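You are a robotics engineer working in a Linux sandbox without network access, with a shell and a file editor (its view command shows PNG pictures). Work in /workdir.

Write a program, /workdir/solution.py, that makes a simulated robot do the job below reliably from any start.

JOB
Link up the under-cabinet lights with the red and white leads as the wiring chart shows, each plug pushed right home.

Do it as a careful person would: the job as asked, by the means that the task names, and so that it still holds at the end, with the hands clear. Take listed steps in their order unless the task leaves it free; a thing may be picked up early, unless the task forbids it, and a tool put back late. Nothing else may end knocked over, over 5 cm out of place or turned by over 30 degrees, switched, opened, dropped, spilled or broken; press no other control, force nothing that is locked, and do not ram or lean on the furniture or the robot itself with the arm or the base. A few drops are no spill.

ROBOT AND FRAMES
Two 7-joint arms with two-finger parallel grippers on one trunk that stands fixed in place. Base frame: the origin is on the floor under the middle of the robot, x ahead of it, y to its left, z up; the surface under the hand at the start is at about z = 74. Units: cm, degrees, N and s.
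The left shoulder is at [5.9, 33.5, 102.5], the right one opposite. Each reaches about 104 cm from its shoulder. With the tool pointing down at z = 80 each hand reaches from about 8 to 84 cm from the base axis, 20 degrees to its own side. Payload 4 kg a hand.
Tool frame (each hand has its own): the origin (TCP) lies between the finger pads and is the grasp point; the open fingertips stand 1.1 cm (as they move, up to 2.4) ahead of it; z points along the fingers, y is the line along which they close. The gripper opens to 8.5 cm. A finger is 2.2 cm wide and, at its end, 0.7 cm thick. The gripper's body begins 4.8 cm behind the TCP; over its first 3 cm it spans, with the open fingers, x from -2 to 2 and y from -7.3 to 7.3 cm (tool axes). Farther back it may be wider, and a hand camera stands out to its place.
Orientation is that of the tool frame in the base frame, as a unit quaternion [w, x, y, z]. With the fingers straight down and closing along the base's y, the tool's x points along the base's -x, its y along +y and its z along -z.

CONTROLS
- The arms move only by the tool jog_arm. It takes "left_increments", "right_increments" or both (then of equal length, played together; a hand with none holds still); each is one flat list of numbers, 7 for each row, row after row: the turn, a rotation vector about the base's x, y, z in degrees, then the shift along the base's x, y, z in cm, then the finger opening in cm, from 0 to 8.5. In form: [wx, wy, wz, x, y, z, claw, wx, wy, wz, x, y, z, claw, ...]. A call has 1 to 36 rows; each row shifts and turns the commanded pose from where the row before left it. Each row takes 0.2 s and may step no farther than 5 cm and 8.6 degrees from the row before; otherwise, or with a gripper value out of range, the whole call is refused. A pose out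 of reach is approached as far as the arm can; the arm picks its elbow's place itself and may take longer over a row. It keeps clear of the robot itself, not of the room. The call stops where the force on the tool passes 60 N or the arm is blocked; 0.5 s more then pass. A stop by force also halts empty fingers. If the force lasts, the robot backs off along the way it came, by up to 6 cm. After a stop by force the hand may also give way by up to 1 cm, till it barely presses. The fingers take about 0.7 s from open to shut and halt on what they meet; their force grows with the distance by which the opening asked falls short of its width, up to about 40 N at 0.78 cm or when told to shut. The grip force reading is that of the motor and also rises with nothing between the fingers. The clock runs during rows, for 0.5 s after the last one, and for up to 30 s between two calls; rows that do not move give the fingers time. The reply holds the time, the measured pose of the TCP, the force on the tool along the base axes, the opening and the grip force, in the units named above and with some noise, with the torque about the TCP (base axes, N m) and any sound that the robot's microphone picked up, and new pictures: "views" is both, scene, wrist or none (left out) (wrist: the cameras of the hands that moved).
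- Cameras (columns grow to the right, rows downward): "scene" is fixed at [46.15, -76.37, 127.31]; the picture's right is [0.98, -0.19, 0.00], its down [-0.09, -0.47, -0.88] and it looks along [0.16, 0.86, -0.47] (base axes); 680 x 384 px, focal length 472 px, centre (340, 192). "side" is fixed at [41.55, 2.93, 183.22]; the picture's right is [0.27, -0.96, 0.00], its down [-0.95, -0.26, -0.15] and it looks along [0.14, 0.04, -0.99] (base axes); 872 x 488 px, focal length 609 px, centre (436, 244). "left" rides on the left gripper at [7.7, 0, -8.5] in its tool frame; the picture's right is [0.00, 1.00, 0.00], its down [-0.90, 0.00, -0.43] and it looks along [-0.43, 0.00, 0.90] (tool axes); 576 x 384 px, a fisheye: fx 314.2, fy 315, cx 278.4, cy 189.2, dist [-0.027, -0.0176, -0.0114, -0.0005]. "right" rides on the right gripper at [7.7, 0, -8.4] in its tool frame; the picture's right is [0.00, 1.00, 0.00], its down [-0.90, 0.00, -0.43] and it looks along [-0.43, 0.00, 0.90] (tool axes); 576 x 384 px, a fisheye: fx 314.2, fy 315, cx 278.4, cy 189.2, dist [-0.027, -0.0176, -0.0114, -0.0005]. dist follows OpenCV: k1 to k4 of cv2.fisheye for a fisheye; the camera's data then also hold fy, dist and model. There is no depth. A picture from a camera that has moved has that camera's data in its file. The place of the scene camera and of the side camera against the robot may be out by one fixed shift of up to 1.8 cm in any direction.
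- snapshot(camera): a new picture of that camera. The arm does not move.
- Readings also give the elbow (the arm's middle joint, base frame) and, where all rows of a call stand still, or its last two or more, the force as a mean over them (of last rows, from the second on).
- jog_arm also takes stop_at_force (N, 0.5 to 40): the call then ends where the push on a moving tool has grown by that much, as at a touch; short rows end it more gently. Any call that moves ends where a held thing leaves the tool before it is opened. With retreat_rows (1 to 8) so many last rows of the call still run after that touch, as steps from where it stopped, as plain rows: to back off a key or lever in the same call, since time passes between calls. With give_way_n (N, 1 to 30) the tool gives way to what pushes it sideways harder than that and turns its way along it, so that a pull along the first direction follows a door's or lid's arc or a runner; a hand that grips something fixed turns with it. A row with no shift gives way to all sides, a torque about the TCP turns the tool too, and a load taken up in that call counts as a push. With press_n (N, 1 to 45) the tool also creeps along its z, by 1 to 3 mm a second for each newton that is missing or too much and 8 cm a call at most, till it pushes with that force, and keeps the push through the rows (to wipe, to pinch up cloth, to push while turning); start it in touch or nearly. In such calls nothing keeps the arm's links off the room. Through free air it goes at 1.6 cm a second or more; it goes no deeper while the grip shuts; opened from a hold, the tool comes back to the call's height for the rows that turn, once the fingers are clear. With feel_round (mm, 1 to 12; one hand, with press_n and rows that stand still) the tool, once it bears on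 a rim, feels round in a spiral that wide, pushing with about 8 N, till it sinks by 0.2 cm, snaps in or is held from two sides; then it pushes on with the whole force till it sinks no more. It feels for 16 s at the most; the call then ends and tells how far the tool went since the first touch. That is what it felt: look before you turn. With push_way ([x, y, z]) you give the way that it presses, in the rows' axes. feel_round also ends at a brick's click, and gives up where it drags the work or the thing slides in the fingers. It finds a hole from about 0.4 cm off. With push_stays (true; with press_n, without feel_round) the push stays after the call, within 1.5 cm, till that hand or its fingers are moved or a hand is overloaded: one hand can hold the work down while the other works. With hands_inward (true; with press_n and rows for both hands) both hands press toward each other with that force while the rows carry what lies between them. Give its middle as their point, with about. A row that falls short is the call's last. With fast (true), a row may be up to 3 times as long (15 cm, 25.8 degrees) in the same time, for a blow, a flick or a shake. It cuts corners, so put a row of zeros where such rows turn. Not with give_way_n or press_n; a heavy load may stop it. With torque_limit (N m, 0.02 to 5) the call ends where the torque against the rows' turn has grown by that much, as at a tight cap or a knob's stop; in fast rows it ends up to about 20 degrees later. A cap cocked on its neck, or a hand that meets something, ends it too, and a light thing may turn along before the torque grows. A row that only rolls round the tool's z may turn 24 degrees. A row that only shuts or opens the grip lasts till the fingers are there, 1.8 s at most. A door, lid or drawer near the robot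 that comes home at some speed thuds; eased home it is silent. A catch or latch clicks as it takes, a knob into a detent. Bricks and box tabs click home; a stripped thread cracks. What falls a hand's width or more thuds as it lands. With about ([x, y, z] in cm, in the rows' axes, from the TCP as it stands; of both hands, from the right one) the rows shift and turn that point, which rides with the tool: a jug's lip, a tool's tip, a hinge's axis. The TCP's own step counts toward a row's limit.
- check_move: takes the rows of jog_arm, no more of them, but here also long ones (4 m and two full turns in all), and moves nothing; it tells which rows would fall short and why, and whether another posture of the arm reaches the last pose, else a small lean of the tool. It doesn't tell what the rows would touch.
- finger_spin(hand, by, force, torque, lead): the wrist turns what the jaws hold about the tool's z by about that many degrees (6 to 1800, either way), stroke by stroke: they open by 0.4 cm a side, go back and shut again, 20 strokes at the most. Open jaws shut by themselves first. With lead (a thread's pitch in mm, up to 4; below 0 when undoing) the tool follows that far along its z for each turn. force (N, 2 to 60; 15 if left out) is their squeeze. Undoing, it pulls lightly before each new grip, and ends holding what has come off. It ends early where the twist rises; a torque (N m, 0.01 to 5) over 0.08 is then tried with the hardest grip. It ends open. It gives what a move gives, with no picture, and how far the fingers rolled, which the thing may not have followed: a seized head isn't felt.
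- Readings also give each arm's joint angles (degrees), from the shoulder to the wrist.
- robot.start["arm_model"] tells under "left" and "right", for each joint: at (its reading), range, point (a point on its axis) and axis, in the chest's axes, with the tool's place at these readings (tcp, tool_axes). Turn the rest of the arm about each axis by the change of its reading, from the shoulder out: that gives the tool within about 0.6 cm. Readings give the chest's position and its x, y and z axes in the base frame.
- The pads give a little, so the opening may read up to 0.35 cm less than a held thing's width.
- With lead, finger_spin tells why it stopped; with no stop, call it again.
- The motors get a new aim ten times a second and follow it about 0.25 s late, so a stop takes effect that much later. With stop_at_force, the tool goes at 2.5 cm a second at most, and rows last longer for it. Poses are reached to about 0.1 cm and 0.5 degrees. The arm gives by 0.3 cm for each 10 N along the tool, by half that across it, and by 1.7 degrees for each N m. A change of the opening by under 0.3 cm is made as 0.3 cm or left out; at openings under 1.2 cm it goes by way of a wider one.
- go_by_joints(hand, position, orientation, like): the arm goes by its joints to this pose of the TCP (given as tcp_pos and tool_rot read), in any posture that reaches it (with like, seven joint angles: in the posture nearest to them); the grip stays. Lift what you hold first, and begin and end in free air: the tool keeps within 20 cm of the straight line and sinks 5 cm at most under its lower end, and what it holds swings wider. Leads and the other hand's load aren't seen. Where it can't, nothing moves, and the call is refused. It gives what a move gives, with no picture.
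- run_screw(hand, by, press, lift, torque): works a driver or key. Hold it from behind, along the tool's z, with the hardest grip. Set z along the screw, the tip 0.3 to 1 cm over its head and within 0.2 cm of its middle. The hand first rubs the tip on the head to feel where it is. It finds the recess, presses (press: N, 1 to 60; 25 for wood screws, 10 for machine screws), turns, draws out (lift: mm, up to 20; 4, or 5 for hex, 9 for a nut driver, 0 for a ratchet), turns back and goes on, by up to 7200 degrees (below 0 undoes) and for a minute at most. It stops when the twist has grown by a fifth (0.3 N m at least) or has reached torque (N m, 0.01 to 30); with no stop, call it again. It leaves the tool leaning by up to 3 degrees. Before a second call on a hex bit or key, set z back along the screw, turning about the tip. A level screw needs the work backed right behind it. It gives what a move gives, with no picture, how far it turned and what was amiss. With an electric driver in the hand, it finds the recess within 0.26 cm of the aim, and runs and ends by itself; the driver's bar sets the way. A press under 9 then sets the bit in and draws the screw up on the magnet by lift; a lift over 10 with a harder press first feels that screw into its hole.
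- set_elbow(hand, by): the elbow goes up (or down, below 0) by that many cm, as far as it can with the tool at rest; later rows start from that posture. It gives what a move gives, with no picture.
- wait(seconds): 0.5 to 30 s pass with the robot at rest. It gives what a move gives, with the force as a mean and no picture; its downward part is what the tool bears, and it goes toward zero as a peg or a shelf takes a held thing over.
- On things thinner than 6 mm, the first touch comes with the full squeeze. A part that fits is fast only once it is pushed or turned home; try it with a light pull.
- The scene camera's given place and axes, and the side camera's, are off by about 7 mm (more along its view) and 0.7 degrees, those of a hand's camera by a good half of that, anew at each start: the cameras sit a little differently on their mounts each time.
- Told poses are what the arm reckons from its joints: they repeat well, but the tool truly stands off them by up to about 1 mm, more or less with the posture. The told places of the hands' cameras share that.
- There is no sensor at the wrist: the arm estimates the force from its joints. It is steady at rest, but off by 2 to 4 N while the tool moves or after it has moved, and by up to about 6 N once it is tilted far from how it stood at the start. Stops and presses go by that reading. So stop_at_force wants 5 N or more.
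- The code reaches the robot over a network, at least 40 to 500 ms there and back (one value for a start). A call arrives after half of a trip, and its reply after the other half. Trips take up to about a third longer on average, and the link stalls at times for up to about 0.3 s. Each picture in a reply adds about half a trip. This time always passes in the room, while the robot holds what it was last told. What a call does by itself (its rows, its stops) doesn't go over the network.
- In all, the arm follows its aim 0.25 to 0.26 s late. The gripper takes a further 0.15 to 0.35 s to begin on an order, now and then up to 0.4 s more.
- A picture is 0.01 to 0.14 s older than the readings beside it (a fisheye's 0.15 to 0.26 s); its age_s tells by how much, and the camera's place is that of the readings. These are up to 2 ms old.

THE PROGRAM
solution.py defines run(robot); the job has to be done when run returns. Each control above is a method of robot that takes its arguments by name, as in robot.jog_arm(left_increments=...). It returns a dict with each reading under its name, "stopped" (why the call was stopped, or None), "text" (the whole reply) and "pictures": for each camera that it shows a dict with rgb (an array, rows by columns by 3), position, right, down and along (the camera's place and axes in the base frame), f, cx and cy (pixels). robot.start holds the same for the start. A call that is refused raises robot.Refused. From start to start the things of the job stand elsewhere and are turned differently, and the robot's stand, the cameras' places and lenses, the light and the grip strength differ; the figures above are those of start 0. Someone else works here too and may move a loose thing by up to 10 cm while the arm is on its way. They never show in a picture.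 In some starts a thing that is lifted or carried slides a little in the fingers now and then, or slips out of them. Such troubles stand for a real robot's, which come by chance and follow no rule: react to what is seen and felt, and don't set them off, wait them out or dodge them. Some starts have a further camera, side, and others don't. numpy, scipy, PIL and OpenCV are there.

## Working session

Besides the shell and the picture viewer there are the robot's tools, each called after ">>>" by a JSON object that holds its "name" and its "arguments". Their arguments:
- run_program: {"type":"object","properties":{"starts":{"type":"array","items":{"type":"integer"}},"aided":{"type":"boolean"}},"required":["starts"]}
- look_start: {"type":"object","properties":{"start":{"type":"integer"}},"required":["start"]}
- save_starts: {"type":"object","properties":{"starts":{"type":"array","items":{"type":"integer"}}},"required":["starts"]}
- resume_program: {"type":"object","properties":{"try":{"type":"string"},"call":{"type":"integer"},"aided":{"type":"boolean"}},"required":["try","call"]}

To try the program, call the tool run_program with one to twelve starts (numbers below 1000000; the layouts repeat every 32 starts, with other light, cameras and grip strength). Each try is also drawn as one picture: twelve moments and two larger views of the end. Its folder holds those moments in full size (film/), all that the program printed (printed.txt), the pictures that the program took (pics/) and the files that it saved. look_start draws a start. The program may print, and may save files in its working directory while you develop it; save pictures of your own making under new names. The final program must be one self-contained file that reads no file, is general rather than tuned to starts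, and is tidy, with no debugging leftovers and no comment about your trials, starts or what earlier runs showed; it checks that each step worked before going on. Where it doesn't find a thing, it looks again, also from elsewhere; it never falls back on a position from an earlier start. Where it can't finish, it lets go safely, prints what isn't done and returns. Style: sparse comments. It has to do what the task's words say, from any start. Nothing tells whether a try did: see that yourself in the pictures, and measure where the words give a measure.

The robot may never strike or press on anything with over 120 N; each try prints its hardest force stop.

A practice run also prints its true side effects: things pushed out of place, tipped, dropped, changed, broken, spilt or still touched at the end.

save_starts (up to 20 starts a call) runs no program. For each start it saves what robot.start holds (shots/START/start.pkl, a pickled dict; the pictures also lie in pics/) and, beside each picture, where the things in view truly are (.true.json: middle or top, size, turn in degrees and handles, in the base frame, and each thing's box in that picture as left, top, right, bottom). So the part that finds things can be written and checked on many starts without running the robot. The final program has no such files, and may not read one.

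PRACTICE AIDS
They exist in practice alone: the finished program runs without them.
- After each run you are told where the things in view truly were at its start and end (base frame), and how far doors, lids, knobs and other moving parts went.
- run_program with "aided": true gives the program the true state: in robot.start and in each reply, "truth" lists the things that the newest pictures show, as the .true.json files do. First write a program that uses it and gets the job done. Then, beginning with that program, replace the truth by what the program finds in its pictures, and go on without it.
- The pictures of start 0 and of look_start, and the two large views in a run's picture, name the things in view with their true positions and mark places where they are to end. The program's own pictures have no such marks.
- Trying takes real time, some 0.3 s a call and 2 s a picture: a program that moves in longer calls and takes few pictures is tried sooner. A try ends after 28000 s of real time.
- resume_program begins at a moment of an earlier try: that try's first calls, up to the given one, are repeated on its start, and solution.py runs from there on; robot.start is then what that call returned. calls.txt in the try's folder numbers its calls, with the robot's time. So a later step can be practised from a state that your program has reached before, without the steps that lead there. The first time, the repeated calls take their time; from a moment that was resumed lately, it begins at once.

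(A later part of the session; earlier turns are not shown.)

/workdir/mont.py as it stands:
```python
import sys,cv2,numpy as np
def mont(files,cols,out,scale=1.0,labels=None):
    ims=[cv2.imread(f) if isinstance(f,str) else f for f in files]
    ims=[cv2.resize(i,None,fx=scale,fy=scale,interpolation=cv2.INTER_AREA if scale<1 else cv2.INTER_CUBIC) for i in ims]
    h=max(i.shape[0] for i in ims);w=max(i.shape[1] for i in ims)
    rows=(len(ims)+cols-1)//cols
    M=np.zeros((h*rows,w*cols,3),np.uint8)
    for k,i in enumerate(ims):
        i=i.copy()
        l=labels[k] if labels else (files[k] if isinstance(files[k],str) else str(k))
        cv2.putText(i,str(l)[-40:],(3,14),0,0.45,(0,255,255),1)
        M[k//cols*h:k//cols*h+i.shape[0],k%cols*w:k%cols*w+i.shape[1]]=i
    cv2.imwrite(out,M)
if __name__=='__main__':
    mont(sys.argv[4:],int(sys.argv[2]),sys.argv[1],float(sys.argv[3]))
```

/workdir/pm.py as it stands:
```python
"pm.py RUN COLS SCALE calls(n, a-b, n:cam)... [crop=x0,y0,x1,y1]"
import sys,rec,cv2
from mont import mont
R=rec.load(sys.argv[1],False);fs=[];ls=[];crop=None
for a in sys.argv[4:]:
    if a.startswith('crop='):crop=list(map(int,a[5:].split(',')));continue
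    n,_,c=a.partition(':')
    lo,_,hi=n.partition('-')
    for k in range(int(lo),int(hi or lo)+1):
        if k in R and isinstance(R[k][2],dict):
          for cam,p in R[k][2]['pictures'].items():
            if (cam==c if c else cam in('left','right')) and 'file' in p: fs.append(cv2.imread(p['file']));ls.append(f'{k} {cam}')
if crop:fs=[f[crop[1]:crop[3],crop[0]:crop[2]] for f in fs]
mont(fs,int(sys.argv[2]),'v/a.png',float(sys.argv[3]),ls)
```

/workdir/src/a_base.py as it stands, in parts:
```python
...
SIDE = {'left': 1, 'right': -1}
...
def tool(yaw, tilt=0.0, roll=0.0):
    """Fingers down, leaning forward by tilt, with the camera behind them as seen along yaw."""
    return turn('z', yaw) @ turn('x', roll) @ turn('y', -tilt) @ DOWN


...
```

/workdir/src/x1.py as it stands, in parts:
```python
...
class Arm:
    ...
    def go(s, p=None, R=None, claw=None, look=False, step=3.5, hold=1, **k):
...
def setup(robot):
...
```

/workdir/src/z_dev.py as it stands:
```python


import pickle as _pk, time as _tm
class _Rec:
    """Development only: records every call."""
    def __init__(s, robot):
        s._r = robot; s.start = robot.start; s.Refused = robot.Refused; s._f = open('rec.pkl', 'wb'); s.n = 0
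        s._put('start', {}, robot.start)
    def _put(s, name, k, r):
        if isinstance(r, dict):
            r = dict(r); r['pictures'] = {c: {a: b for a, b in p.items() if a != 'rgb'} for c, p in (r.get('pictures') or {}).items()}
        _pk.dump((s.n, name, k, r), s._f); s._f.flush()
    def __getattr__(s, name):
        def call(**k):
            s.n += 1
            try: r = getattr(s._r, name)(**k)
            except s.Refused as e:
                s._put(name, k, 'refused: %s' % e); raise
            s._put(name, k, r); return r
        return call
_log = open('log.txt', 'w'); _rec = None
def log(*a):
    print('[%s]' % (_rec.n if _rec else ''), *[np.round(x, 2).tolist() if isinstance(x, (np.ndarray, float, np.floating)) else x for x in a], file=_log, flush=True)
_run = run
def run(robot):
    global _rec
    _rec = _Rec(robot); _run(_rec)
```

View /workdir/v/a.png

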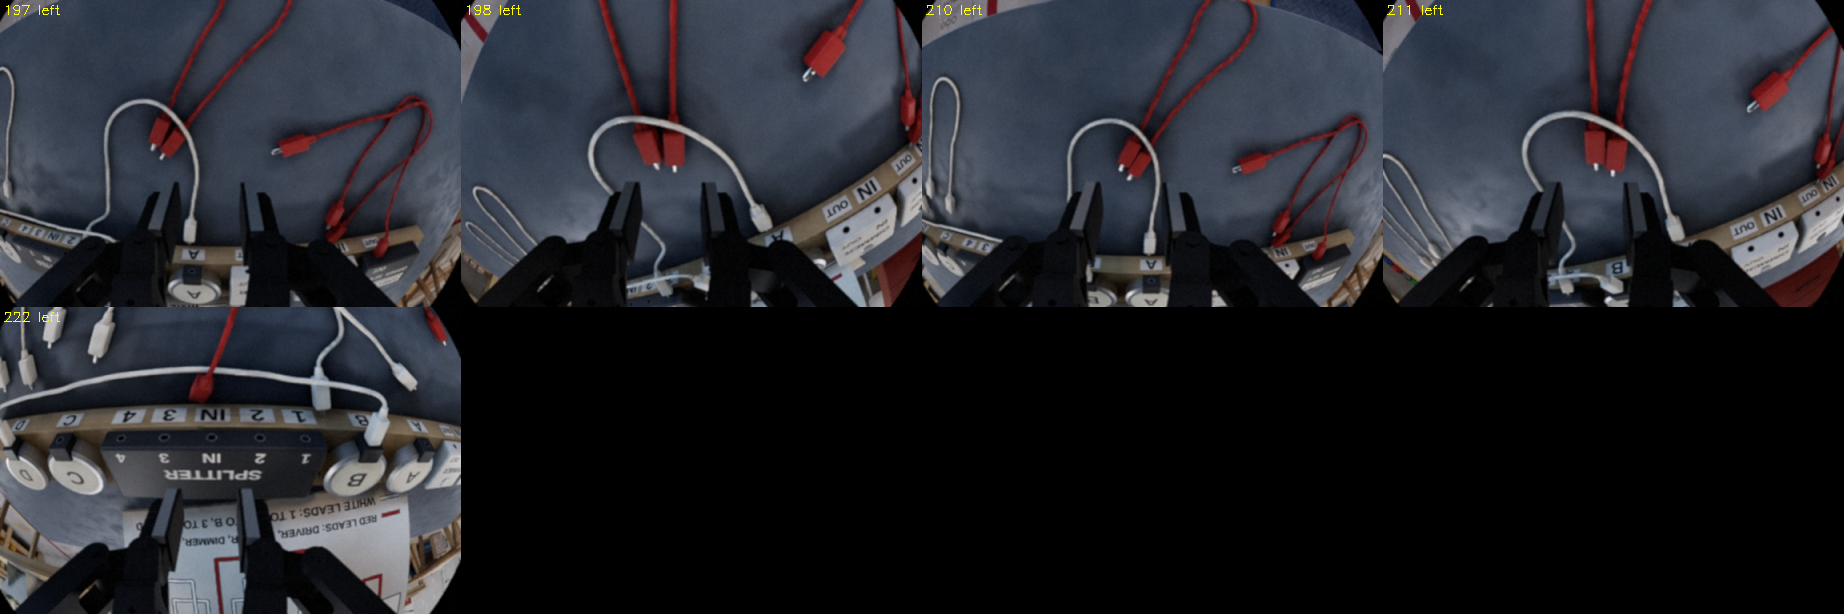

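```bash
cd /workdir
cat > src/x2.py <<'E'
def run(robot):
    A, b = setup(robot)
    for h in SIDE:
        a = A[h]
        ys = [b.middle[1] + v for v in range(-42, 43, 7) if (b.middle[1] + v) * SIDE[h] >= 0]
        for y in sorted(ys, key=lambda y: -abs(y)):
            far = round((y - b.middle[1]) / 7) % 2
            cam, tilt = ((46, y, 100), -10) if not far else ((58, y, 96), -3)
            R = tool(0, tilt)
            a.go(np.array(cam) - R @ [7.7, 0, -8.5], R, look=True)
        a.go([50, 45 * SIDE[h], 95], tool(0))
    if abs(b.middle[1] - 5.5) < 1 and robot.start['left_tcp_pos'][0] == 48.7:
        L, Rr = A['left'], A['right']
        L.go([52, 8, 90], tool(90, 0))
        R = tool(90, 55); Rr.go(np.array([52, -20, 92]) - R @ [7.7, 0, -8.5] + [0, 0, 0], R, look=True)
        for yaw in (90, 0, 45, 135):
            for claw in (1.3, 2.8, 8.5):
                L.go(R=tool(yaw), claw=claw, hold=4); Rr.go(look=True)
        Rr.go([50, -45, 95], tool(0)); L.go([55, 25, 90], tool(0))
        for tilt in (0, 12):
          for x in (54, 62, 70):
            for y in (-20, -10, 0, 10, 25, 40, 52):
                ok = []
                for yaw in (-75, -60, -45, -30, 0, 45, 90, 135, 180):
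                    d = np.array([x, y, 77]) - L.cp; w = Rotation.from_matrix(tool(yaw / 2, tilt / 2) @ L.cR.T).as_rotvec(degrees=True)
                    w2 = Rotation.from_matrix(tool(yaw, tilt) @ tool(yaw / 2, tilt / 2).T).as_rotvec(degrees=True)
                    t = robot.check_move(left_increments=[float(v) for v in [*w, *(d / 2), 3, *w2, *(d / 2), 3]])
                    if 'every row' in t['text']: ok.append(yaw)
                log('reach', tilt, x, y, ok)
        log({k: v for k, v in t.items()})
E
cat src/a_base.py src/b_batten.py src/x1.py src/x2.py src/z_dev.py > solution.py
```

```text
(no output)
```

>>> {"name": "run_program", "arguments": {"starts": [0,3,7,10,12,14,20,22,26,31]}}

```text
start 0: the program ran to its end; ended at 197 s after 439 calls; force stops 0; side effects: none; picture: runs/007_start0/film.png
truly, at the start (base frame, cm): link lead middle [55.8, 36.6, 74.2]; barrel plug middle [65.6, 42.0, 74.6], turned -73.0 degrees; barrel plug middle [66.9, 37.4, 74.6], turned -73.0 degrees; link lead middle [48.8, 34.3, 74.4]; barrel plug middle [59.6, 31.7, 74.7], turned -118.0 degrees; barrel plug middle [57.5, 27.1, 74.6], turned -113.0 degrees; link lead middle [47.3, 20.5, 74.2]; barrel plug middle [58.1, 17.6, 74.6], turned -118.0 degrees; barrel plug middle [55.9, 13.3, 74.6], turned -118.0 degrees; link lead middle [52.2, 12.1, 74.3]; barrel plug middle [63.2, 12.5, 74.6], turned -99.0 degrees; barrel plug middle [62.5, 7.7, 74.6], turned -99.0 degrees; link lead middle [55.7, 1.9, 74.2]; barrel plug middle [66.5, -1.2, 74.6], turned -118.0 degrees; barrel plug middle [64.3, -5.4, 74.6], turned -118.0 degrees; link lead middle [54.6, -12.1, 74.2]
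truly, at the end (base frame, cm): link lead middle [55.8, 36.6, 74.2]; barrel plug middle [65.6, 42.0, 74.6], turned -73.0 degrees; barrel plug middle [66.9, 37.4, 74.6], turned -73.0 degrees; link lead middle [48.8, 34.3, 74.4]; barrel plug middle [59.6, 31.7, 74.7], turned -118.0 degrees; barrel plug middle [57.5, 27.1, 74.6], turned -113.0 degrees; link lead middle [47.3, 20.5, 74.2]; barrel plug middle [58.1, 17.6, 74.6], turned -118.0 degrees; barrel plug middle [55.9, 13.3, 74.6], turned -118.0 degrees; link lead middle [52.2, 12.1, 74.3]; barrel plug middle [63.2, 12.5, 74.6], turned -99.0 degrees; barrel plug middle [62.5, 7.7, 74.6], turned -99.0 degrees; link lead middle [55.7, 1.9, 74.2]; barrel plug middle [66.5, -1.2, 74.6], turned -118.0 degrees; barrel plug middle [64.3, -5.4, 74.6], turned -118.0 degrees; link lead middle [54.6, -12.1, 74.2]

start 3: the program ran to its end; ended at 86 s after 33 calls; force stops 0; side effects: none; picture: runs/007_start3/film.png
truly, at the start (base frame, cm): link lead middle [54.5, 40.2, 74.2]; barrel plug middle [65.2, 36.8, 74.6], turned -120.0 degrees; barrel plug middle [62.7, 32.6, 74.6], turned -120.0 degrees; link lead middle [54.5, 28.9, 74.2]; barrel plug middle [65.6, 27.6, 74.6], turned -109.0 degrees; barrel plug middle [64.0, 23.1, 74.6], turned -109.0 degrees; link lead middle [53.8, 14.2, 74.2]; barrel plug middle [64.9, 15.9, 74.6], turned -94.0 degrees; barrel plug middle [64.6, 11.1, 74.6], turned -94.0 degrees; link lead middle [57.5, 2.2, 74.2]; barrel plug middle [68.5, 4.2, 74.6], turned -92.0 degrees; barrel plug middle [68.4, -0.6, 74.6], turned -92.0 degrees; link lead middle [54.7, -8.9, 74.4]; barrel plug middle [65.1, -4.4, 74.6], turned -78.0 degrees; barrel plug middle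 [65.9, -9.2, 74.7], turned -79.0 degrees; link lead middle [55.9, -12.6, 74.2]
truly, at the end (base frame, cm): link lead middle [54.5, 40.2, 74.2]; barrel plug middle [65.2, 36.8, 74.6], turned -120.0 degrees; barrel plug middle [62.7, 32.6, 74.6], turned -120.0 degrees; link lead middle [54.5, 28.9, 74.2]; barrel plug middle [65.6, 27.6, 74.6], turned -109.0 degrees; barrel plug middle [64.0, 23.1, 74.6], turned -109.0 degrees; link lead middle [53.8, 14.2, 74.2]; barrel plug middle [64.9, 15.9, 74.6], turned -94.0 degrees; barrel plug middle [64.6, 11.1, 74.6], turned -94.0 degrees; link lead middle [57.5, 2.2, 74.2]; barrel plug middle [68.5, 4.2, 74.6], turned -92.0 degrees; barrel plug middle [68.4, -0.6, 74.6], turned -92.0 degrees; link lead middle [54.7, -8.9, 74.4]; barrel plug middle [65.1, -4.4, 74.6], turned -78.0 degrees; barrel plug middle [65.9, -9.2, 74.7], turned -79.0 degrees; link lead middle [55.9, -12.6, 74.2]

start 7: the program ran to its end; ended at 85 s after 33 calls; force stops 0; side effects: none; picture: runs/007_start7/film.png
truly, at the start (base frame, cm): link lead middle [49.9, 34.2, 74.2]; barrel plug middle [61.2, 34.5, 74.6], turned -101.0 degrees; barrel plug middle [60.2, 29.8, 74.6], turned -101.0 degrees; link lead middle [50.5, 21.9, 74.2]; barrel plug middle [61.7, 21.3, 74.6], turned -105.0 degrees; barrel plug middle [60.4, 16.7, 74.6], turned -105.0 degrees; link lead middle [47.1, 8.4, 74.2]; barrel plug middle [58.2, 9.3, 74.6], turned -98.0 degrees; barrel plug middle [57.6, 4.5, 74.6], turned -98.0 degrees; link lead middle [55.2, -8.9, 74.3]; barrel plug middle [64.2, -2.5, 74.6], turned -69.0 degrees; barrel plug middle [66.5, -6.9, 74.6], turned -69.0 degrees; link lead middle [50.7, -12.1, 74.3]; barrel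 plug middle [61.9, -11.4, 74.7], turned -98.0 degrees; barrel plug middle [61.1, -16.2, 74.6], turned -99.0 degrees; link lead middle [46.7, -29.3, 74.3]
truly, at the end (base frame, cm): link lead middle [49.9, 34.2, 74.2]; barrel plug middle [61.2, 34.5, 74.6], turned -101.0 degrees; barrel plug middle [60.2, 29.8, 74.6], turned -101.0 degrees; link lead middle [50.5, 21.9, 74.2]; barrel plug middle [61.7, 21.3, 74.6], turned -105.0 degrees; barrel plug middle [60.4, 16.7, 74.6], turned -105.0 degrees; link lead middle [47.1, 8.4, 74.2]; barrel plug middle [58.2, 9.3, 74.6], turned -98.0 degrees; barrel plug middle [57.6, 4.5, 74.6], turned -98.0 degrees; link lead middle [55.2, -8.9, 74.3]; barrel plug middle [64.2, -2.5, 74.6], turned -69.0 degrees; barrel plug middle [66.5, -6.9, 74.6], turned -69.0 degrees; link lead middle [50.7, -12.1, 74.3]; barrel plug middle [61.9, -11.4, 74.7], turned -98.0 degrees; barrel plug middle [61.1, -16.2, 74.6], turned -99.0 degrees; link lead middle [46.7, -29.3, 74.3]

start 10: the program ran to its end; ended at 90 s after 33 calls; force stops 0; side effects: none; picture: runs/007_start10/film.png
truly, at the start (base frame, cm): link lead middle [47.2, 27.6, 74.2]; barrel plug middle [58.0, 30.4, 74.6], turned -88.0 degrees; barrel plug middle [58.2, 25.6, 74.6], turned -88.0 degrees; link lead middle [56.9, 28.0, 74.4]; barrel plug middle [67.8, 30.5, 74.6], turned -93.0 degrees; barrel plug middle [67.5, 25.7, 74.6], turned -93.0 degrees; link lead middle [47.2, 11.0, 74.2]; barrel plug middle [58.0, 14.0, 74.6], turned -87.0 degrees; barrel plug middle [58.2, 9.2, 74.6], turned -87.0 degrees; link lead middle [57.8, 5.0, 74.4]; barrel plug middle [65.9, 13.0, 74.6], turned -63.0 degrees; barrel plug middle [68.1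, 8.7, 74.6], turned -63.0 degrees; link lead middle [53.5, -1.2, 74.2]; barrel plug middle [63.9, 2.9, 74.6], turned -81.0 degrees; barrel plug middle [64.7, -1.9, 74.6], turned -81.0 degrees; link lead middle [48.6, -21.4, 74.2]
truly, at the end (base frame, cm): link lead middle [47.2, 27.6, 74.2]; barrel plug middle [58.0, 30.4, 74.6], turned -88.0 degrees; barrel plug middle [58.2, 25.6, 74.6], turned -88.0 degrees; link lead middle [56.9, 28.0, 74.4]; barrel plug middle [67.8, 30.5, 74.6], turned -93.0 degrees; barrel plug middle [67.5, 25.7, 74.6], turned -93.0 degrees; link lead middle [47.2, 11.0, 74.2]; barrel plug middle [58.0, 14.0, 74.6], turned -87.0 degrees; barrel plug middle [58.2, 9.2, 74.6], turned -87.0 degrees; link lead middle [57.8, 5.0, 74.4]; barrel plug middle [65.9, 13.0, 74.6], turned -63.0 degrees; barrel plug middle [68.1, 8.7, 74.6], turned -63.0 degrees; link lead middle [53.5, -1.2, 74.2]; barrel plug middle [63.9, 2.9, 74.6], turned -81.0 degrees; barrel plug middle [64.7, -1.9, 74.6], turned -81.0 degrees; link lead middle [48.6, -21.4, 74.2]

start 12: the program ran to its end; ended at 91 s after 33 calls; force stops 0; side effects: none; picture: runs/007_start12/film.png
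truly, at the start (base frame, cm): link lead middle [56.5, 36.0, 74.2]; barrel plug middle [65.6, 42.6, 74.6], turned -65.0 degrees; barrel plug middle [67.5, 38.2, 74.6], turned -66.0 degrees; link lead middle [50.5, 29.6, 74.3]; barrel plug middle [61.7, 28.3, 74.6], turned -104.0 degrees; barrel plug middle [60.3, 25.2, 74.6], turned -105.0 degrees; link lead middle [56.9, 16.3, 74.2]; barrel plug middle [68.0, 17.9, 74.6], turned -94.0 degrees; barrel plug middle [67.6, 13.1, 74.6], turned -94.0 degrees; link lead middle [56.1, 0.7, 74.4]; barrel plug middle [65.8, 5.5, 74.6], turned -75.0 degrees; barrel plug middle [67.5, 1.1, 74.6], turned -82.0 degrees; link lead middle [54.0, -4.1, 74.2]; barrel plug middle [65.0, -5.7, 74.6], turned -107.0 degrees; barrel plug middle [63.4, -10.2, 74.6], turned -110.0 degrees; link lead middle [49.0, -23.4, 74.2]
truly, at the end (base frame, cm): link lead middle [56.5, 36.0, 74.2]; barrel plug middle [65.6, 42.6, 74.6], turned -65.0 degrees; barrel plug middle [67.5, 38.2, 74.6], turned -66.0 degrees; link lead middle [50.5, 29.6, 74.3]; barrel plug middle [61.7, 28.3, 74.6], turned -104.0 degrees; barrel plug middle [60.3, 25.2, 74.6], turned -105.0 degrees; link lead middle [56.9, 16.3, 74.2]; barrel plug middle [68.0, 17.9, 74.6], turned -94.0 degrees; barrel plug middle [67.6, 13.1, 74.6], turned -94.0 degrees; link lead middle [56.1, 0.7, 74.4]; barrel plug middle [65.8, 5.5, 74.6], turned -75.0 degrees; barrel plug middle [67.5, 1.1, 74.6], turned -82.0 degrees; link lead middle [54.0, -4.1, 74.2]; barrel plug middle [65.0, -5.7, 74.6], turned -107.0 degrees; barrel plug middle [63.4, -10.2, 74.6], turned -110.0 degrees; link lead middle [49.0, -23.4, 74.2]

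start 14: the program ran to its end; ended at 94 s after 33 calls; force stops 0; side effects: none; picture: runs/007_start14/film.png
truly, at the start (base frame, cm): link lead middle [56.7, 32.3, 74.2]; barrel plug middle [66.7, 37.4, 74.6], turned -75.0 degrees; barrel plug middle [67.9, 32.8, 74.6], turned -75.0 degrees; link lead middle [57.3, 24.0, 74.2]; barrel plug middle [67.9, 27.5, 74.6], turned -84.0 degrees; barrel plug middle [68.5, 22.8, 74.6], turned -84.0 degrees; link lead middle [53.9, 13.2, 74.2]; barrel plug middle [65.0, 14.9, 74.6], turned -94.0 degrees; barrel plug middle [64.7, 10.1, 74.6], turned -94.0 degrees; link lead middle [51.8, -2.8, 74.2]; barrel plug middle [61.7, 2.4, 74.6], turned -75.0 degrees; barrel plug middle [63.0, -2.2, 74.6], turned -75.0 degrees; link lead middle [49.2, -12.0, 74.2]; barrel plug middle [59.4, -7.3, 74.6], turned -78.0 degrees; barrel plug middle [60.4, -12.0, 74.6], turned -78.0 degrees; link lead middle [53.8, -23.5, 74.2]
truly, at the end (base frame, cm): link lead middle [56.7, 32.3, 74.2]; barrel plug middle [66.7, 37.4, 74.6], turned -75.0 degrees; barrel plug middle [67.9, 32.8, 74.6], turned -75.0 degrees; link lead middle [57.3, 24.0, 74.2]; barrel plug middle [67.9, 27.5, 74.6], turned -84.0 degrees; barrel plug middle [68.5, 22.8, 74.6], turned -84.0 degrees; link lead middle [53.9, 13.2, 74.2]; barrel plug middle [65.0, 14.9, 74.6], turned -94.0 degrees; barrel plug middle [64.7, 10.1, 74.6], turned -94.0 degrees; link lead middle [51.8, -2.8, 74.2]; barrel plug middle [61.7, 2.4, 74.6], turned -75.0 degrees; barrel plug middle [63.0, -2.2, 74.6], turned -75.0 degrees; link lead middle [49.2, -12.0, 74.2]; barrel plug middle [59.4, -7.3, 74.6], turned -78.0 degrees; barrel plug middle [60.4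, -12.0, 74.6], turned -78.0 degrees; link lead middle [53.8, -23.5, 74.2]

start 20: the program ran to its end; ended at 87 s after 33 calls; force stops 0; side effects: none; picture: runs/007_start20/film.png
truly, at the start (base frame, cm): link lead middle [55.6, 35.5, 74.4]; barrel plug middle [63.9, 43.6, 74.6], turned -58.0 degrees; barrel plug middle [65.8, 39.1, 74.6], turned -59.0 degrees; link lead middle [55.1, 32.5, 74.4]; barrel plug middle [66.3, 30.6, 74.7], turned -108.0 degrees; barrel plug middle [64.2, 26.3, 74.6], turned -109.0 degrees; link lead middle [47.4, 8.8, 74.3]; barrel plug middle [58.5, 8.3, 74.6], turned -105.0 degrees; barrel plug middle [57.3, 3.7, 74.7], turned -105.0 degrees; link lead middle [55.9, 3.1, 74.2]; barrel plug middle [67.0, 2.1, 74.6], turned -107.0 degrees; barrel plug middle [65.6, -2.5, 74.6], turned -108.0 degrees; link lead middle [52.0, -14.2, 74.3]; barrel plug middle [62.3, -9.5, 74.6], turned -75.0 degrees; barrel plug middle [62.6, -12.0, 74.6], turned -68.0 degrees; link lead middle [55.1, -19.5, 74.3]
truly, at the end (base frame, cm): link lead middle [55.6, 35.5, 74.4]; barrel plug middle [63.9, 43.6, 74.6], turned -58.0 degrees; barrel plug middle [65.8, 39.1, 74.6], turned -59.0 degrees; link lead middle [55.1, 32.5, 74.4]; barrel plug middle [66.3, 30.6, 74.7], turned -108.0 degrees; barrel plug middle [64.2, 26.3, 74.6], turned -109.0 degrees; link lead middle [47.4, 8.8, 74.3]; barrel plug middle [58.5, 8.3, 74.6], turned -105.0 degrees; barrel plug middle [57.3, 3.7, 74.7], turned -105.0 degrees; link lead middle [55.9, 3.1, 74.2]; barrel plug middle [67.0, 2.1, 74.6], turned -107.0 degrees; barrel plug middle [65.6, -2.5, 74.6], turned -108.0 degrees; link lead middle [52.0, -14.2, 74.3]; barrel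 plug middle [62.3, -9.5, 74.6], turned -75.0 degrees; barrel plug middle [62.6, -12.0, 74.6], turned -68.0 degrees; link lead middle [55.1, -19.5, 74.3]

start 22: the program ran to its end; ended at 96 s after 33 calls; force stops 0; side effects: none; picture: runs/007_start22/film.png
truly, at the start (base frame, cm): link lead middle [52.7, 49.5, 74.2]; barrel plug middle [63.7, 47.1, 74.6], turned -115.0 degrees; barrel plug middle [61.7, 42.7, 74.6], turned -115.0 degrees; link lead middle [48.8, 33.9, 74.2]; barrel plug middle [59.8, 36.0, 74.6], turned -91.0 degrees; barrel plug middle [59.6, 31.2, 74.6], turned -91.0 degrees; link lead middle [54.7, 28.5, 74.2]; barrel plug middle [66.3, 28.5, 74.6], turned -116.0 degrees; barrel plug middle [64.2, 24.2, 74.6], turned -116.0 degrees; link lead middle [53.4, 13.0, 74.2]; barrel plug middle [64.5, 12.2, 74.6], turned -106.0 degrees; barrel plug middle [63.2, 7.6, 74.6], turned -106.0 degrees; link lead middle [51.5, -2.2, 74.2]; barrel plug middle [61.7, 2.9, 74.6], turned -73.0 degrees; barrel plug middle [62.5, -1.5, 74.6], turned -77.0 degrees; link lead middle [52.5, -7.9, 74.4]
truly, at the end (base frame, cm): link lead middle [52.7, 49.5, 74.2]; barrel plug middle [63.7, 47.1, 74.6], turned -115.0 degrees; barrel plug middle [61.7, 42.7, 74.6], turned -115.0 degrees; link lead middle [48.8, 33.9, 74.2]; barrel plug middle [59.8, 36.0, 74.6], turned -91.0 degrees; barrel plug middle [59.6, 31.2, 74.6], turned -91.0 degrees; link lead middle [54.7, 28.5, 74.2]; barrel plug middle [66.3, 28.5, 74.6], turned -116.0 degrees; barrel plug middle [64.2, 24.2, 74.6], turned -116.0 degrees; link lead middle [53.4, 13.0, 74.2]; barrel plug middle [64.5, 12.2, 74.6], turned -106.0 degrees; barrel plug middle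 [63.2, 7.6, 74.6], turned -106.0 degrees; link lead middle [51.5, -2.2, 74.2]; barrel plug middle [61.7, 2.9, 74.6], turned -73.0 degrees; barrel plug middle [62.5, -1.5, 74.6], turned -77.0 degrees; link lead middle [52.5, -7.9, 74.4]

start 26: the program ran to its end; ended at 85 s after 33 calls; force stops 0; side effects: none; picture: runs/007_start26/film.png
truly, at the start (base frame, cm): link lead middle [55.5, 33.3, 74.2]; barrel plug middle [64.3, 40.2, 74.6], turned -64.0 degrees; barrel plug middle [66.4, 35.9, 74.6], turned -64.0 degrees; link lead middle [46.9, 24.9, 74.2]; barrel plug middle [58.1, 26.2, 74.6], turned -96.0 degrees; barrel plug middle [57.6, 21.4, 74.6], turned -96.0 degrees; link lead middle [49.7, 14.5, 74.3]; barrel plug middle [61.0, 13.7, 74.6], turned -107.0 degrees; barrel plug middle [59.1, 8.3, 74.7], turned -108.0 degrees; link lead middle [56.6, 8.1, 74.2]; barrel plug middle [67.3, 11.6, 74.6], turned -87.0 degrees; barrel plug middle [67.7, 6.8, 74.6], turned -86.0 degrees; link lead middle [56.2, -9.5, 74.2]; barrel plug middle [66.4, -4.7, 74.6], turned -77.0 degrees; barrel plug middle [67.4, -9.4, 74.6], turned -77.0 degrees; link lead middle [44.8, -19.6, 74.2]
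truly, at the end (base frame, cm): link lead middle [55.5, 33.3, 74.2]; barrel plug middle [64.3, 40.2, 74.6], turned -64.0 degrees; barrel plug middle [66.4, 35.9, 74.6], turned -64.0 degrees; link lead middle [46.9, 24.9, 74.2]; barrel plug middle [58.1, 26.2, 74.6], turned -96.0 degrees; barrel plug middle [57.6, 21.4, 74.6], turned -96.0 degrees; link lead middle [49.7, 14.5, 74.3]; barrel plug middle [61.0, 13.7, 74.6], turned -107.0 degrees; barrel plug middle [59.1, 8.3, 74.7], turned -108.0 degrees; link lead middle [56.6, 8.1, 74.2]; barrel plug middle [67.3, 11.6, 74.6], turned -87.0 degrees; barrel plug middle [67.7, 6.8, 74.6], turned -86.0 degrees; link lead middle [56.2, -9.5, 74.2]; barrel plug middle [66.4, -4.7, 74.6], turned -77.0 degrees; barrel plug middle [67.4, -9.4, 74.6], turned -77.0 degrees; link lead middle [44.8, -19.6, 74.2]

start 31: the program ran to its end; ended at 91 s after 33 calls; force stops 0; side effects: none; picture: runs/007_start31/film.png
truly, at the start (base frame, cm): link lead middle [45.9, 32.1, 74.2]; barrel plug middle [55.3, 38.1, 74.6], turned -70.0 degrees; barrel plug middle [57.0, 33.6, 74.6], turned -70.0 degrees; link lead middle [54.2, 17.8, 74.4]; barrel plug middle [62.7, 25.2, 74.6], turned -60.0 degrees; barrel plug middle [64.5, 21.5, 74.6], turned -57.0 degrees; link lead middle [55.1, 14.9, 74.3]; barrel plug middle [67.0, 16.4, 74.6], turned -92.0 degrees; barrel plug middle [64.9, 11.8, 74.6], turned -88.0 degrees; link lead middle [52.0, 1.7, 74.2]; barrel plug middle [63.2, 2.0, 74.6], turned -101.0 degrees; barrel plug middle [62.3, -2.7, 74.6], turned -101.0 degrees; link lead middle [54.7, -7.4, 74.2]; barrel plug middle [65.9, -8.5, 74.6], turned -108.0 degrees; barrel plug middle [64.4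, -13.0, 74.6], turned -108.0 degrees; link lead middle [54.5, -22.0, 74.2]
truly, at the end (base frame, cm): link lead middle [45.9, 32.1, 74.2]; barrel plug middle [55.3, 38.1, 74.6], turned -70.0 degrees; barrel plug middle [57.0, 33.6, 74.6], turned -70.0 degrees; link lead middle [54.2, 17.8, 74.4]; barrel plug middle [62.7, 25.2, 74.6], turned -60.0 degrees; barrel plug middle [64.5, 21.5, 74.6], turned -57.0 degrees; link lead middle [55.1, 14.9, 74.3]; barrel plug middle [67.0, 16.4, 74.6], turned -92.0 degrees; barrel plug middle [64.9, 11.8, 74.6], turned -88.0 degrees; link lead middle [52.0, 1.7, 74.2]; barrel plug middle [63.2, 2.0, 74.6], turned -101.0 degrees; barrel plug middle [62.3, -2.7, 74.6], turned -101.0 degrees; link lead middle [54.7, -7.4, 74.2]; barrel plug middle [65.9, -8.5, 74.6], turned -108.0 degrees; barrel plug middle [64.4, -13.0, 74.6], turned -108.0 degrees; link lead middle [54.5, -22.0, 74.2]
```

```bash
cd /workdir; grep -h "'left':" runs/007*/log.txt | cut -c1-150; grep -A1 reach runs/007_start0/log.txt | cut -d' ' -f2- | cut -c1-600
```

```text
[18] [72.73, 5.52, 78.09] 0.08 [0.01, -0.0, 0.0, 0.68, -0.12, 0.27] [0.01, 0.0, 0.0, -0.05, -0.35, -0.84] {'left': 32, 'right': 33}
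[18] [72.53, 0.59, 78.07] 0.09 [0.01, -0.01, 0.0, 0.01, -0.06, -0.63] [0.01, -0.01, 0.0, -0.45, 0.18, 0.17] {'left': 29, 'right': 33}
[18] [72.64, 0.41, 78.09] -0.05 [0.01, 0.01, -0.01, 0.28, 0.25, -0.35] [-0.0, 0.0, 0.01, 0.01, -0.05, 0.17] {'left': 30, 'right': 35}
[18] [72.75, 0.6, 78.09] -0.08 [-0.0, 0.01, 0.0, 0.11, -0.16, 0.22] [-0.0, -0.01, -0.0, -0.1, 0.33, -0.18] {'left': 33, 'right': 31}
[18] [72.43, 8.05, 78.12] -0.72 [0.0, -0.02, 0.02, -1.5, -0.3, 0.58] [-0.01, 0.0, -0.01, -0.21, 0.42, 0.4] {'left': np.int64(7), 'right': np.int64(13)
[18] [72.67, 10.61, 78.1] -0.12 [0.0, 0.01, 0.0, 0.27, 0.23, 0.22] [-0.0, -0.0, -0.0, -0.03, -0.38, 0.32] {'left': 28, 'right': 35}
[18] [72.69, 0.7, 78.11] 0.02 [0.0, -0.0, -0.0, -0.34, -0.3, -0.32] [0.01, -0.01, -0.0, -0.06, 0.35, 0.11] {'left': 32, 'right': 30}
[18] [72.6, 0.52, 78.09] -0.04 [-0.0, 0.0, 0.0, -0.18, 0.61, 0.08] [-0.0, 0.0, 0.0, 0.18, 0.26, 0.3] {'left': 27, 'right': 34}
[18] [72.56, 0.56, 78.09] 0.01 [0.01, 0.01, 0.0, 0.12, 0.17, 0.01] [0.01, -0.01, 0.01, 0.1, -0.24, -0.23] {'left': 29, 'right': 36}
[18] [72.61, -4.54, 78.05] 0.04 [0.0, -0.0, 0.01, -0.1, 0.19, 0.39] [0.0, -0.01, 0.0, 0.56, 0.32, -0.32] {'left': 31, 'right': 31}
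right go [52.0, -8.62, 93.43] err [-0.51, -8.12, 0.23] rerr [-9.54, 9.61, -18.82] F [-0.9, -2.9, 4.2] w 8.52 0.0 ['right hand out of reach, approached as far as the arm can: row 12 (row 12: joint 7 at its end (1 is at the shoulder); short by 0.9 cm and 3.0 degrees)'] 
left go [52.0, 8.0, 90.0] err [-0.16, -0.1, 0.01] rerr [0.08, 0.08, 0.0] F [-0.4, 1.3, 0.3] w 1.27 0.1 [] 
--
reach 0 54 -20 [-45, -30, 0, 45, 90, 135, 180]
reach 0 54 -10 [-60, -45, -30, 0, 45, 90, 135, 180]
reach 0 54 0 [-75, -60, -45, -30, 0, 45, 90, 135, 180]
reach 0 54 10 [-60, -45, -30, 0, 45, 90, 135, 180]
reach 0 54 25 [-60, -45, -30, 0, 45, 90, 135, 180]
reach 0 54 40 [-45, -30, 0, 45, 90, 135, 180]
reach 0 54 52 [-30, 0, 45, 90, 135, 180]
reach 0 62 -20 []
reach 0 62 -10 [-45, -30, 0, 45, 90, 135, 180]
reach 0 62 0 [-60, -45, -30, 0, 45, 90, 135, 180]
reach 0 62 10 [-60, -45, -30, 0, 45, 90, 135, 180]
reach 0 62 25 [-45, -30, 0, 45, 90, 135, 180]
reach 0 62 40 [-30, 0, 45, 90, 135, 180]
reach 0 62 52 [0, 45, 90, 135, 180]
reach 0 70 -20 []
reach 0 70 -10 []
reach 0 70 0 [-30, 0, 45, 90, 135, 180]
reach 0 70 10 [-30, 0, 45, 90, 135, 180]
reach 0 70 25 [-30, 0, 45, 90, 135, 180]
reach 0 70 40 [0, 45, 90, 135, 180]
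reach 0 70 52 [0, 45, 90, 135, 180]
reach 12 54 -20 [-60, -45, -30, 0, 45]
reach 12 54 -10 [-75, -60, -45, -30, 0, 45, 90, 135, 180]
reach 12 54 0 [-75, -60, -45, -30, 0, 45, 90, 135, 180]
reach 12 54 10 [-75, -60, -45, -30, 0, 45, 90, 135, 180]
reach 12 54 25 [-60, -45, -30, 0, 45, 90, 135, 180]
reach 12 54 40 [-45, -30, 0, 45, 90, 135, 180]
reach 12 54 52 [0, 45, 90, 135, 180]
reach 12 62 -20 [-45, -30, 0]
reach 12 62 -10 [-60, -45, -30, 0, 45]
reach 12 62 0 [-60, -45, -30, 0, 45, 90, 135, 180]
reach 12 62 10 [-60, -45, -30, 0, 45, 90, 135, 180]
reach 12 62 25 [-45, -30, 0, 45, 90, 135, 180]
reach 12 62 40 [-30, 0, 45, 90, 135, 180]
reach 12 62 52 [0, 45, 90, 135, 180]
reach 12 70 -20 []
reach 12 70 -10 [-45, -30, 0]
reach 12 70 0 [-45, -30, 0, 45]
reach 12 70 10 [-45, -30, 0, 45, 90, 135]
reach 12 70 25 [-30, 0, 45, 90, 135, 180]
reach 12 70 40 [-30, 0, 45, 90, 135, 180]
reach 12 70 52 [0, 45, 90, 135, 180]
{'stopped': None, 'text': 'every row is in reach', 'every row is in reach': '', 'pictures': {}}
```

```bash
cd /workdir
python3 pm.py 007_start0 4 0.8 36-48:right; cp v/a.png v/b.png; python3 pm.py 007_start20 4 0.8 1 2 19-32
```

```text
(no output)
```

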